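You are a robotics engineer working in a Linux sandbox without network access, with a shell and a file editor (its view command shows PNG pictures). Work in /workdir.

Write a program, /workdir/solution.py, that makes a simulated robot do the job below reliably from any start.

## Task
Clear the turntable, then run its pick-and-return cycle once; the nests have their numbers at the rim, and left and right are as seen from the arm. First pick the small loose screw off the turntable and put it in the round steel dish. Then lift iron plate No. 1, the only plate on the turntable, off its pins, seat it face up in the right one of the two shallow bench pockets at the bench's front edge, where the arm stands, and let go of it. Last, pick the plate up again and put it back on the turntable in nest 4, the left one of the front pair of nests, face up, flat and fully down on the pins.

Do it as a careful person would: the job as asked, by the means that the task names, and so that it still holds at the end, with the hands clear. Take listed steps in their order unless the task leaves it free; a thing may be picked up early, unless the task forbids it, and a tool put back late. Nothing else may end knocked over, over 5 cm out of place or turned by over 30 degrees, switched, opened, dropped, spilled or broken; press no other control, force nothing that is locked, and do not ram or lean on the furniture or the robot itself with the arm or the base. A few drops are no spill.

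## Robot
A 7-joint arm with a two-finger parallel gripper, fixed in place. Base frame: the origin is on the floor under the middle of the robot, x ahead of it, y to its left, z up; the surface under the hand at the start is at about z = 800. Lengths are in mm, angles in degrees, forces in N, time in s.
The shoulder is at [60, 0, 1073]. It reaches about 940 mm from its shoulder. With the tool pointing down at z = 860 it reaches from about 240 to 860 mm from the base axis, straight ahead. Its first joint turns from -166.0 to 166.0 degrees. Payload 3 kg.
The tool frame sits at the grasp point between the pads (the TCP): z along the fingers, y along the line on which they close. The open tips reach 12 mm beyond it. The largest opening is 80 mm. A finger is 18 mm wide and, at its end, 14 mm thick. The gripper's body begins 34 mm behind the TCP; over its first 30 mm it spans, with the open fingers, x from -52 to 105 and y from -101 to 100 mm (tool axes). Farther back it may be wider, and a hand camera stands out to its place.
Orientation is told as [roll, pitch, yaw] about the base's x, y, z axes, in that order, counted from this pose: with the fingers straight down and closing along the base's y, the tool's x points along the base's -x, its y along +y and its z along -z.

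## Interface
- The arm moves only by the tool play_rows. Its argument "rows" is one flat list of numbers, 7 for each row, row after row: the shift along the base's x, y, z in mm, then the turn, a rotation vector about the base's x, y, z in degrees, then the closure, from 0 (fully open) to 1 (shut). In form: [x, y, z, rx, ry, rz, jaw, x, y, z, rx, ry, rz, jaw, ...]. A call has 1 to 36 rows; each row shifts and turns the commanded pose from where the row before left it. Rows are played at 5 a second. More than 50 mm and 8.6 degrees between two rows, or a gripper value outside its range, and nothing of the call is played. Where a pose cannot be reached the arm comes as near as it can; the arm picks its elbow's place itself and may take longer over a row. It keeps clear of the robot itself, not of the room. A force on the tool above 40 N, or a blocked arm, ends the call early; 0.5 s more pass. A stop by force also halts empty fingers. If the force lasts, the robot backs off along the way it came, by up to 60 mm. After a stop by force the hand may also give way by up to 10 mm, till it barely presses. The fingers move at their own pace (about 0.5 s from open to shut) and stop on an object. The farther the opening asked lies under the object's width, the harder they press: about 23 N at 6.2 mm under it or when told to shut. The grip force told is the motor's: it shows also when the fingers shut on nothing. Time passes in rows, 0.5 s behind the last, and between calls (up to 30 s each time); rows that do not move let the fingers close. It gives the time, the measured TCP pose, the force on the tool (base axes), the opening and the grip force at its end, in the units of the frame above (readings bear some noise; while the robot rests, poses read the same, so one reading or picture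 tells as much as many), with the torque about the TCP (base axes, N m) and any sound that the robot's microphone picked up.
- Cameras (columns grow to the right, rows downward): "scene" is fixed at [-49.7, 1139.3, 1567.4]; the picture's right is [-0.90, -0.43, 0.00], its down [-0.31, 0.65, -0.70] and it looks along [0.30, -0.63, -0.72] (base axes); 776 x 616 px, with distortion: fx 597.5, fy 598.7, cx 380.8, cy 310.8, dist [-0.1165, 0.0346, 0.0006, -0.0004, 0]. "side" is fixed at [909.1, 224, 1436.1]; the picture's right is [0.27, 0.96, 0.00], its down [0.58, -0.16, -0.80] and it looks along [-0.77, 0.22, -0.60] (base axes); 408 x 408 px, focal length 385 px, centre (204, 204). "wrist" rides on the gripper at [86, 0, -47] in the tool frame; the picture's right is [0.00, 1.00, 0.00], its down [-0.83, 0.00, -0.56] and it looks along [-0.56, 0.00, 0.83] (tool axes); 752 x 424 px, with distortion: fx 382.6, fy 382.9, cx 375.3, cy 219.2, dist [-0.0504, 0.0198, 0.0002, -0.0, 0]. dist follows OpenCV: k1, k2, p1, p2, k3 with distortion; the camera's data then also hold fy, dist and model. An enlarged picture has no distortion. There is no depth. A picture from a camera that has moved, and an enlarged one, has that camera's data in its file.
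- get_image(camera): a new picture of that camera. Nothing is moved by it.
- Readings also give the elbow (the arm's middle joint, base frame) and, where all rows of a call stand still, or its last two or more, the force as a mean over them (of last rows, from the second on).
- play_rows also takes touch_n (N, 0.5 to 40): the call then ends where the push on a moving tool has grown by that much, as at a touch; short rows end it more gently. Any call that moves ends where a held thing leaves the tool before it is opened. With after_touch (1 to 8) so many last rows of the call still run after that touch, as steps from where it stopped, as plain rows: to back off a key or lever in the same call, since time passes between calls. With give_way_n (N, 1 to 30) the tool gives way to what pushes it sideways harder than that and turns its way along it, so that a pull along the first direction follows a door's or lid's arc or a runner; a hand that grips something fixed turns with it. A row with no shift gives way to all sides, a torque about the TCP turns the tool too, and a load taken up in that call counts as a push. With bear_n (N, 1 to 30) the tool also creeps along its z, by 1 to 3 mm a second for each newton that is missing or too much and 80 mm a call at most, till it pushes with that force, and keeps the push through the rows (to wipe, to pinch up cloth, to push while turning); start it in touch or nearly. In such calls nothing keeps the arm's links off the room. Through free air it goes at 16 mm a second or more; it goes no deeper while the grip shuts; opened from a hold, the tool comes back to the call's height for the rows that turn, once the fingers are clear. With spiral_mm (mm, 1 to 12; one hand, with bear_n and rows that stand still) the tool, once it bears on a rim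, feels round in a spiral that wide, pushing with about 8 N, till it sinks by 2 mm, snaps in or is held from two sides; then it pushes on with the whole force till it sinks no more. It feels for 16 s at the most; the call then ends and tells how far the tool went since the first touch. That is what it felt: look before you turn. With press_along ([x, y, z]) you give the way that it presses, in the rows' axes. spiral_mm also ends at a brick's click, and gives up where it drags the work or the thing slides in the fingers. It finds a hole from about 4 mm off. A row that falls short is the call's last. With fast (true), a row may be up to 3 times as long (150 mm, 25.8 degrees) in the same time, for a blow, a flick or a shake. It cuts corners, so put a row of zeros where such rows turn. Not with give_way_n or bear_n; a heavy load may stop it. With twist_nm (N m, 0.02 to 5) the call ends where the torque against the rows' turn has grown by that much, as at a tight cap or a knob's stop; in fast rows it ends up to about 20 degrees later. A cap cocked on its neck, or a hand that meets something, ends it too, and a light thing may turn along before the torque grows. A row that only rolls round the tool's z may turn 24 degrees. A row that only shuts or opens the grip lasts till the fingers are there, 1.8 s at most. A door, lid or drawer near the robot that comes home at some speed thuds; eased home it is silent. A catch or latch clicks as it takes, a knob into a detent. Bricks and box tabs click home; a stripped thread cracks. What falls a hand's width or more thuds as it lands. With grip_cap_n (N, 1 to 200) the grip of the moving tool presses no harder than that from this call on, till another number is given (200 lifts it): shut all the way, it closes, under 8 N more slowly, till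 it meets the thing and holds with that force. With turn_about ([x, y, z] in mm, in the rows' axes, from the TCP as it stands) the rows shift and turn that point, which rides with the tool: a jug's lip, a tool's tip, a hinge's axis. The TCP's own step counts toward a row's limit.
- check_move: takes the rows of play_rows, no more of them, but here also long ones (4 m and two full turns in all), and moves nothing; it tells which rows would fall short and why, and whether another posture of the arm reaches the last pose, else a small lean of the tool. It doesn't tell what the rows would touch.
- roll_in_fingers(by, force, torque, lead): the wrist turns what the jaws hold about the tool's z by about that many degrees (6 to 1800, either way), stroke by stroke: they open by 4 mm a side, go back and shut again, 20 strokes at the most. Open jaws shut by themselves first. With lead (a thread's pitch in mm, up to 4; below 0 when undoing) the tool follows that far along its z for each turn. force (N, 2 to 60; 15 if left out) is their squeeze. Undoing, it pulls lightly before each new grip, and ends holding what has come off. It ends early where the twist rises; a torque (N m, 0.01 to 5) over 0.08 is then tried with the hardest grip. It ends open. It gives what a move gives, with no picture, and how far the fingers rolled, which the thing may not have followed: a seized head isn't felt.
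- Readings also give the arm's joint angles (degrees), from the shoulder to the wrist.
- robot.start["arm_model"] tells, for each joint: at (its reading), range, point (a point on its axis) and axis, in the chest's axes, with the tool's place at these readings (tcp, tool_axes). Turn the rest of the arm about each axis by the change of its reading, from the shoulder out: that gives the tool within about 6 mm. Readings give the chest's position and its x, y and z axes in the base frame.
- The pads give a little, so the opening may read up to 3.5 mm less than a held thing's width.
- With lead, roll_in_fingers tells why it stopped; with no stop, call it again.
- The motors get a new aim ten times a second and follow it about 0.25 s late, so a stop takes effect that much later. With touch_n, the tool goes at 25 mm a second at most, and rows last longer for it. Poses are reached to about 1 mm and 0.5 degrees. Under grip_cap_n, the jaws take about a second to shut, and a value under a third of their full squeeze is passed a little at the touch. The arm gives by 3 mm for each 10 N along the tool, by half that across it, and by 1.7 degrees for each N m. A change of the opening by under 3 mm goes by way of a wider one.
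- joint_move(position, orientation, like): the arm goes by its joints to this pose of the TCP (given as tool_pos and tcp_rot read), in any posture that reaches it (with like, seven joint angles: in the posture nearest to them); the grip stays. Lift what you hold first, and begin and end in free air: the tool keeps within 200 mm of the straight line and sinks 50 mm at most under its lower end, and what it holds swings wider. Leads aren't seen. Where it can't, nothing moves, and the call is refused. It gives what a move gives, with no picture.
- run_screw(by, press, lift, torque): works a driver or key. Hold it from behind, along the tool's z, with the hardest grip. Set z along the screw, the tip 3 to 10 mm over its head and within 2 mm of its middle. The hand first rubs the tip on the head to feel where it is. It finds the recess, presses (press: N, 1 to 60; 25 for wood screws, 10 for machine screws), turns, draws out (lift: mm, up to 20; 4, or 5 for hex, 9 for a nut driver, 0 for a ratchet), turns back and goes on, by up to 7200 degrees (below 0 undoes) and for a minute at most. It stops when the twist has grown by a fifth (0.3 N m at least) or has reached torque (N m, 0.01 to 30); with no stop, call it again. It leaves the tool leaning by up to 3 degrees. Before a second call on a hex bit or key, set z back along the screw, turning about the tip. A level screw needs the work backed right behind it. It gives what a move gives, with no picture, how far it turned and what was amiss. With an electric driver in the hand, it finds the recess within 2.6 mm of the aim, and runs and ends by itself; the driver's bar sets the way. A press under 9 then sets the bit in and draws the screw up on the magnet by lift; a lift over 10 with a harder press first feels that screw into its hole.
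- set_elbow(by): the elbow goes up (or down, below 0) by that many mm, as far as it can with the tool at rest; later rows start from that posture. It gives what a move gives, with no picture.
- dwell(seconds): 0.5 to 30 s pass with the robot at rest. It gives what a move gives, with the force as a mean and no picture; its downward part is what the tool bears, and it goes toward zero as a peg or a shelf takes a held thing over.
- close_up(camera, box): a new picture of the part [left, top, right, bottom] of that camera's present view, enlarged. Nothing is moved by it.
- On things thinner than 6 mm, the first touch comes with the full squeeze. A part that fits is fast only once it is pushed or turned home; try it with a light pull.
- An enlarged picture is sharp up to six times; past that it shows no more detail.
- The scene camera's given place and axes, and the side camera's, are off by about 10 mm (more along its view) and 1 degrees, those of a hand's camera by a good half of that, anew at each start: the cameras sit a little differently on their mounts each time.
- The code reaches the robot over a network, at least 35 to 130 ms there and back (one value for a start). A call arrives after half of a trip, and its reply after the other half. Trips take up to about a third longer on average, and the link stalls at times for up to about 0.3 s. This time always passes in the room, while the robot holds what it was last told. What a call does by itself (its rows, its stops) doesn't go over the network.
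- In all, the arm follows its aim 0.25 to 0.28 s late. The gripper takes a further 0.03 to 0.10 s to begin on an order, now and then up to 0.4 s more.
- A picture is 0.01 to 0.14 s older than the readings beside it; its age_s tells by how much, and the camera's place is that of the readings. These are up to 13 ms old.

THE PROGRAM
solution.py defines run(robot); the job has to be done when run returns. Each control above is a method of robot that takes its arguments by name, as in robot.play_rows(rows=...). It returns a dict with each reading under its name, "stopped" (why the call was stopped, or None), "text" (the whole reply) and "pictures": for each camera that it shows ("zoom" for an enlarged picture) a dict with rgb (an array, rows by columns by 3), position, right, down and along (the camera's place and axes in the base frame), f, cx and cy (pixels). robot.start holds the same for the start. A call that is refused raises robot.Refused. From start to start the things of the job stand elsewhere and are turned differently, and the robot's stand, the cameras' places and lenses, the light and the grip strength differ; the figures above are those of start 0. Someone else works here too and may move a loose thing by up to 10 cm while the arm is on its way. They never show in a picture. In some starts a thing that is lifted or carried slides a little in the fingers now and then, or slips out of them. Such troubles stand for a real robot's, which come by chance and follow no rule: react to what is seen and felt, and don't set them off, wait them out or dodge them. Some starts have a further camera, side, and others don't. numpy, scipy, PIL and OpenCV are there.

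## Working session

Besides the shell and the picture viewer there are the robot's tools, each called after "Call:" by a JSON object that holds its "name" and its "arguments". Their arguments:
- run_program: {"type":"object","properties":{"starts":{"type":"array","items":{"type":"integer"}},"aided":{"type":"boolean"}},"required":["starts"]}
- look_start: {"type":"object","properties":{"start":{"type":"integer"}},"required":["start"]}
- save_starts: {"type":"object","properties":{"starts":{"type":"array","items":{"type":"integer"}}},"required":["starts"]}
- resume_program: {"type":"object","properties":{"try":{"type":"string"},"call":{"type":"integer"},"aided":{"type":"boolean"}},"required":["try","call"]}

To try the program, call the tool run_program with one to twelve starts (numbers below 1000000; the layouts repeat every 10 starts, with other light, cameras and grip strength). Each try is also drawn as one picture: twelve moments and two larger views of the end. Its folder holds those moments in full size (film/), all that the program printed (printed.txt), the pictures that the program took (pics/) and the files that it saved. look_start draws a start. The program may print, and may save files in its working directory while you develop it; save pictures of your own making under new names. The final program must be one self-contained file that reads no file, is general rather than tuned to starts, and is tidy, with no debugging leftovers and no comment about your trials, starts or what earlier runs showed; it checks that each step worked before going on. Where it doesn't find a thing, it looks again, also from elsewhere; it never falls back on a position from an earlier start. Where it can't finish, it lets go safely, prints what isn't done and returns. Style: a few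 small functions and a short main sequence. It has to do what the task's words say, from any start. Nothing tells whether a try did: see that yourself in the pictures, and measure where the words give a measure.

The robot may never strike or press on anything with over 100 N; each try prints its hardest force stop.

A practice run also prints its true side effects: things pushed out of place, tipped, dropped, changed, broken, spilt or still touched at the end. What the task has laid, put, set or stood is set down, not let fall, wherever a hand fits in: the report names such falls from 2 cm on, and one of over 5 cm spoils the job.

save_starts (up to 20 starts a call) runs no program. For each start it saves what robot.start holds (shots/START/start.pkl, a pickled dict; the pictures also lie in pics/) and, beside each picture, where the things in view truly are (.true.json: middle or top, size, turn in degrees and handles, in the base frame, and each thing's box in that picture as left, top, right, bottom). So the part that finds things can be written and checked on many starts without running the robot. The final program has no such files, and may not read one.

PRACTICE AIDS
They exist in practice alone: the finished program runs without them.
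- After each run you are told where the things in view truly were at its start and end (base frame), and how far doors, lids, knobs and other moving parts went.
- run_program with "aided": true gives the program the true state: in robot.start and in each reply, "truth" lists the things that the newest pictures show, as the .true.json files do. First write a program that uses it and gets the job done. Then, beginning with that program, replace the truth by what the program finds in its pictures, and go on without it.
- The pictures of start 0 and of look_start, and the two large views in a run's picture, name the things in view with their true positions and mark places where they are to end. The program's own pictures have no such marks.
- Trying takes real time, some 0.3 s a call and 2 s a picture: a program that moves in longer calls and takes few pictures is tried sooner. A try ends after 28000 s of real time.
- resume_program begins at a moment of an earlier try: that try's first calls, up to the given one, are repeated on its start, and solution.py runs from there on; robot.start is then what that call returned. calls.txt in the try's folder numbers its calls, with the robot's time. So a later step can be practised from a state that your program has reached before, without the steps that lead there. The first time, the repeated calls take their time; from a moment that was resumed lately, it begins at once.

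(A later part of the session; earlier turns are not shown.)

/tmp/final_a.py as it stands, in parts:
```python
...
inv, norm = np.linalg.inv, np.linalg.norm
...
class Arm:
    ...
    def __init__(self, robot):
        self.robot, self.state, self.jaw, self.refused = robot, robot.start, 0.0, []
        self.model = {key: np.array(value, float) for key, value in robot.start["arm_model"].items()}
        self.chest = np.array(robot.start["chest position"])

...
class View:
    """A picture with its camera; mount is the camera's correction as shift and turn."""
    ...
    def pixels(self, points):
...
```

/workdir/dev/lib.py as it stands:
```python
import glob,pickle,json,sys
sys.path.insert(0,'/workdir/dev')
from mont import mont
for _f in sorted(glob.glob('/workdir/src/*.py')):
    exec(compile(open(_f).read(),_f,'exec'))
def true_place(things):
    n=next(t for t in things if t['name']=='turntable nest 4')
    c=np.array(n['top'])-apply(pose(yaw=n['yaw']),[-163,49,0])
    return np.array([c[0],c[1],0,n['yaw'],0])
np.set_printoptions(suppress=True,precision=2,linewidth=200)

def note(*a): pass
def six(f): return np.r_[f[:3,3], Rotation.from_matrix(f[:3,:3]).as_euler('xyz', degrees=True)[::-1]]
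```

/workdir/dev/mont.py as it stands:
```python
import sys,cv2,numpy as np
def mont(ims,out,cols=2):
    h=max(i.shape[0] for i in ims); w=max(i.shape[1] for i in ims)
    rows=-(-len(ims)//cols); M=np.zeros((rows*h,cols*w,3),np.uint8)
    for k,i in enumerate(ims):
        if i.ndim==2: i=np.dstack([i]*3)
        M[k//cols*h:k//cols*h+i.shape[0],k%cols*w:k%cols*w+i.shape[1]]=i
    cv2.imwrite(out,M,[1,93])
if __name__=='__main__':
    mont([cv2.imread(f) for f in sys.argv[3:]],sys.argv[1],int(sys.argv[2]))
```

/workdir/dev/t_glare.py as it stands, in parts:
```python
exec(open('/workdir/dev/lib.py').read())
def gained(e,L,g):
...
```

```bash
cd /workdir && cmp solution.py /tmp/final_a.py && cat > dev/check_final.py <<'E'
exec(open('/workdir/dev/lib.py').read())
TRUE={0:((290,317),(267,552)),1:((19,-329),(202,-479)),2:((290,317),(267,552)),3:((325,282),(302,517)),4:((290,246),(266,482)),
      5:((431,175),(408,411)),6:((219,317),(196,552)),7:((254,352),(231,588)),8:((290,317),(267,552)),9:((325,352),(302,588))}
for k,name in enumerate(('a','b')):
    ims=[]
    for d in sorted(glob.glob('runs/025_*'))+sorted(glob.glob('runs/026_*')):
        n=int(d.split('start')[1]); tgt=np.r_[TRUE[n%10][k],812+20*k]; hits=[]
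        for j in sorted(glob.glob(d+'/pics/*_wrist.json')):
            p=json.load(open(j)); v=tgt-p['position']; z=v@p['along']
            if 300<z<350 and norm(v-z*np.array(p['along']))<22: hits.append((j,p))
        j,p=hits[-1]; im=cv2.imread(j[:-4]+'png'); p['rgb']=im
        x,y=View(p).pixels(tgt).astype(int)
        c=cv2.resize(im[y-100:y+100,x-100:x+100],None,fx=1.5,fy=1.5,interpolation=cv2.INTER_CUBIC)
        cv2.putText(c,f'{n} #{j.split("/")[-1][:3]}',(4,16),0,0.5,(0,0,255),1); ims.append(c)
    mont(ims,f'v/{name}.jpg',5)
E
python dev/check_final.py; grep -c . runs/02[56]_*/printed.txt | grep -v ":0"; cat runs/02[56]_*/printed.txt | sort | uniq -c
```

```text
runs/025_start1002/printed.txt:2
runs/025_start1003/printed.txt:1
runs/025_start1004/printed.txt:1
runs/026_start2421/printed.txt:1
runs/026_start2865/printed.txt:1
      4 Mishap: the arm was stopped: the held thing left the tool; the commanded pose is now the measured one
      1 Mishap: the plate did not come up
      1 Mishap: the screw did not come up
```

View /workdir/v/a.jpg

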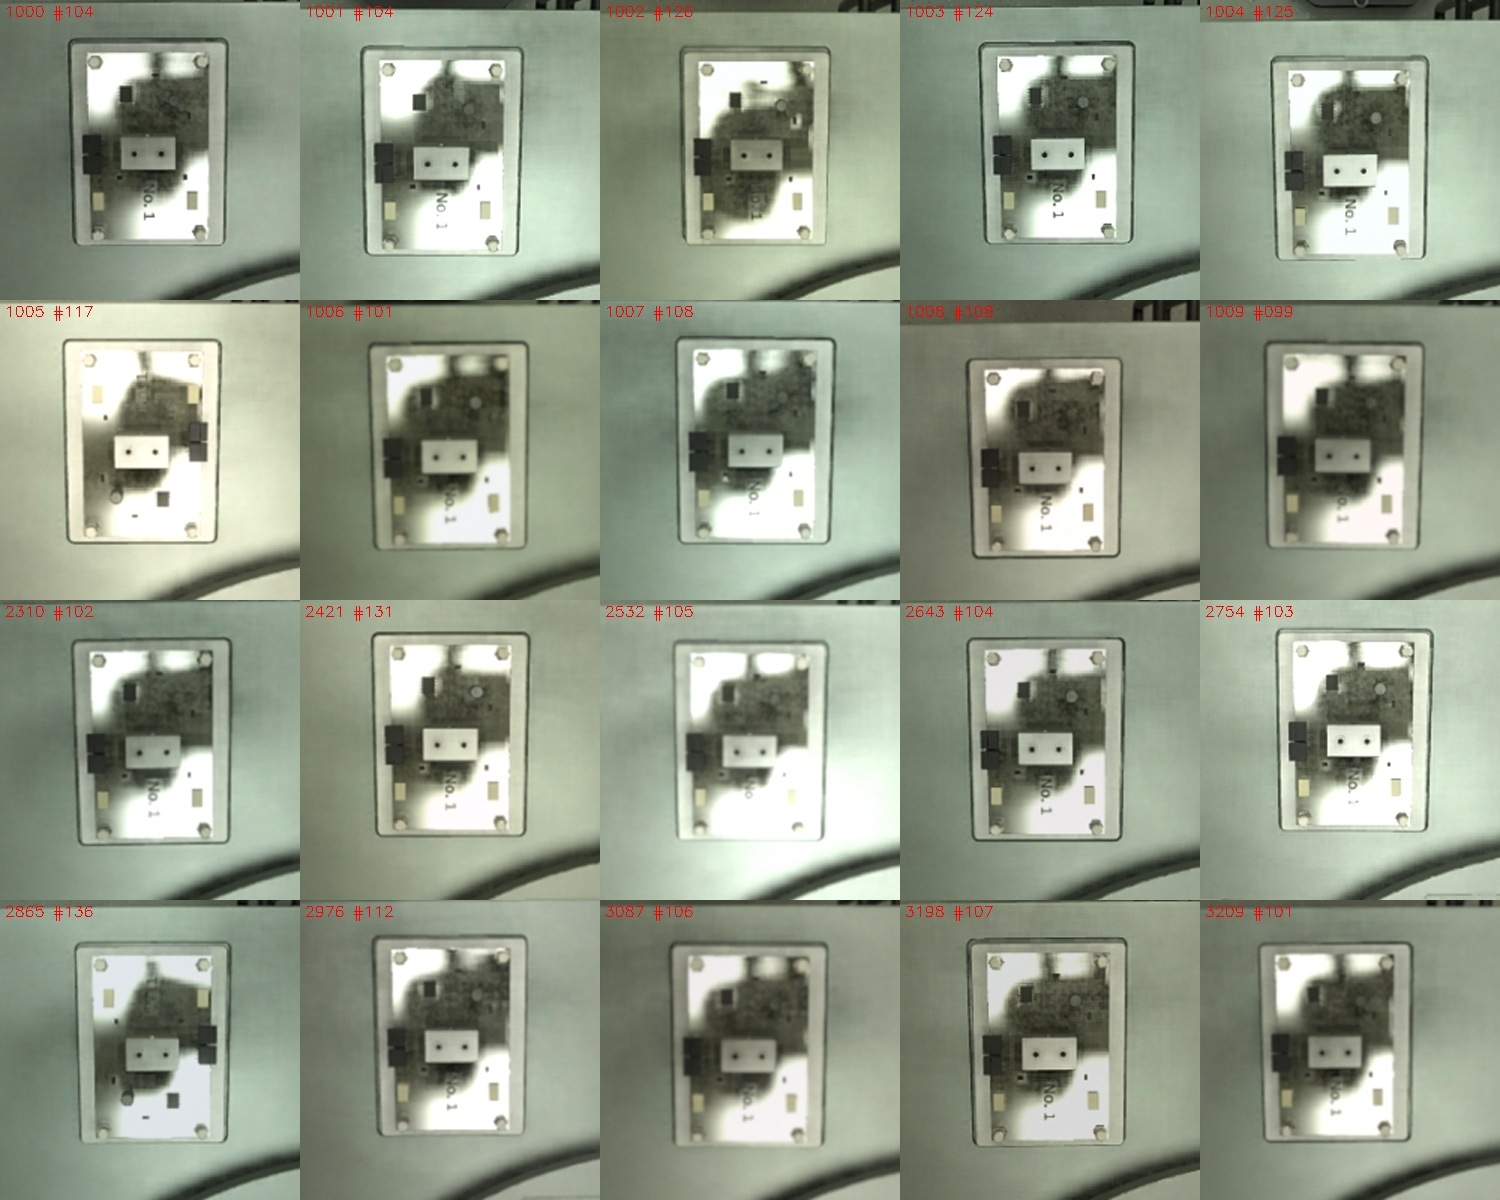

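View /workdir/v/b.jpg

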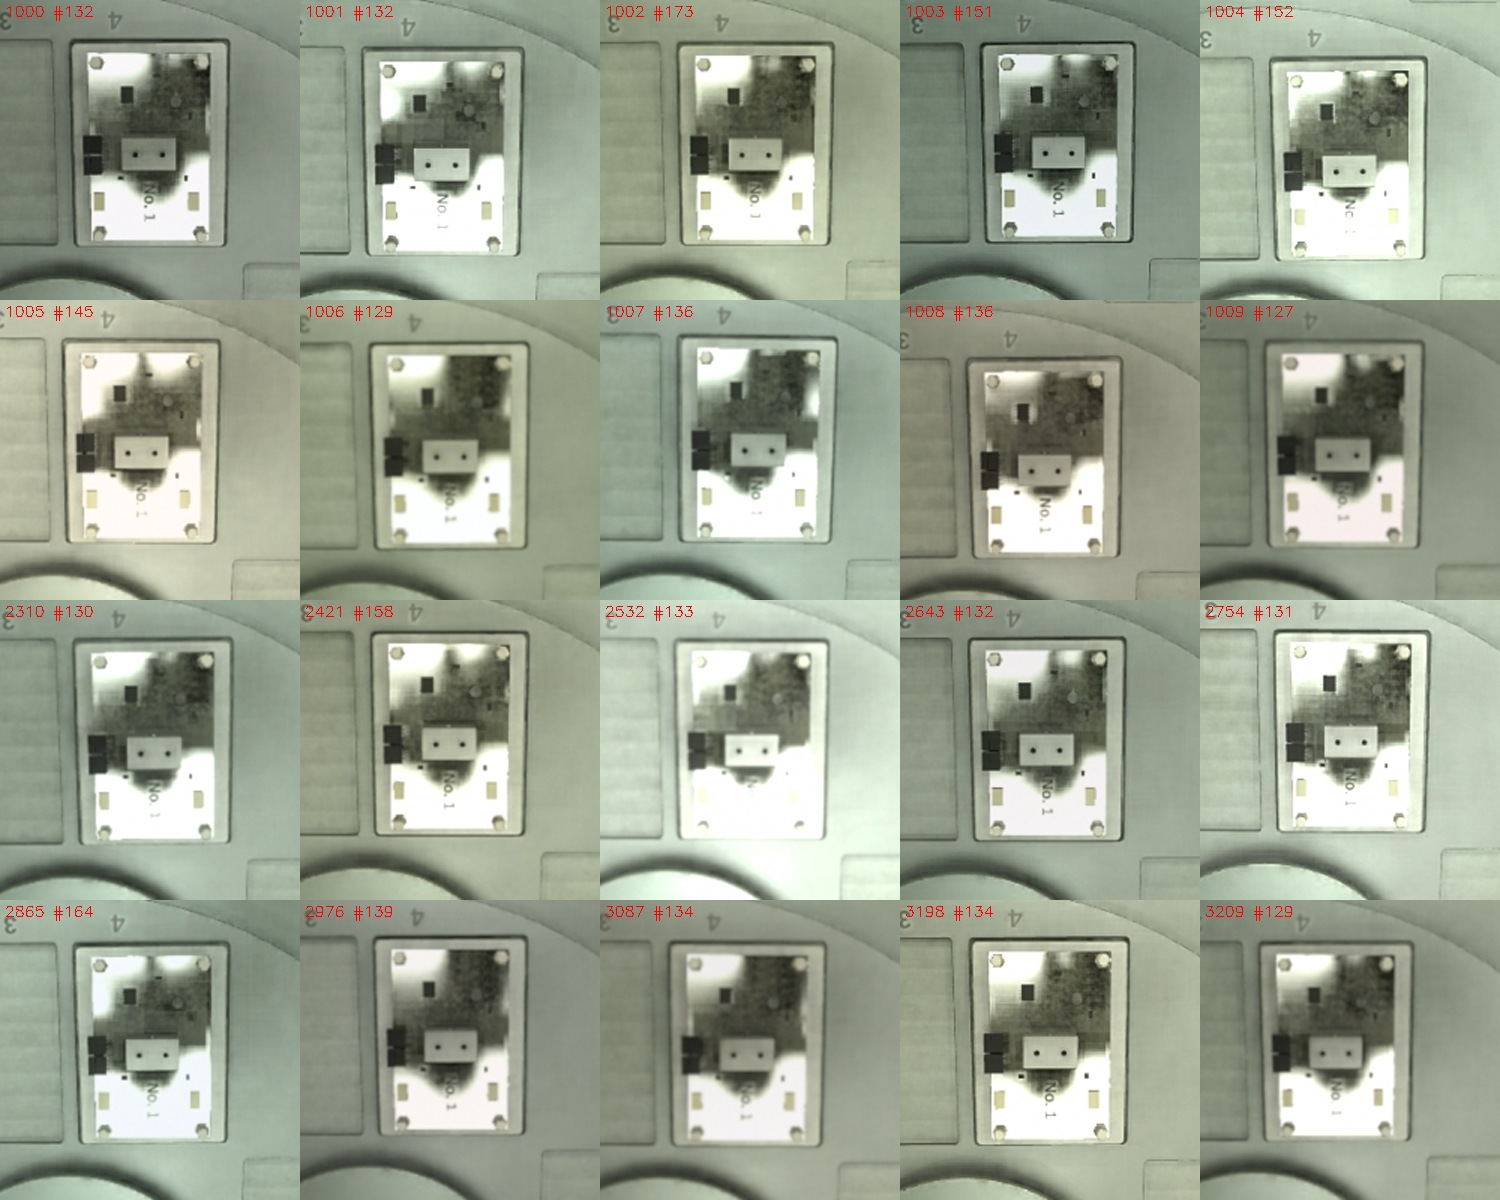

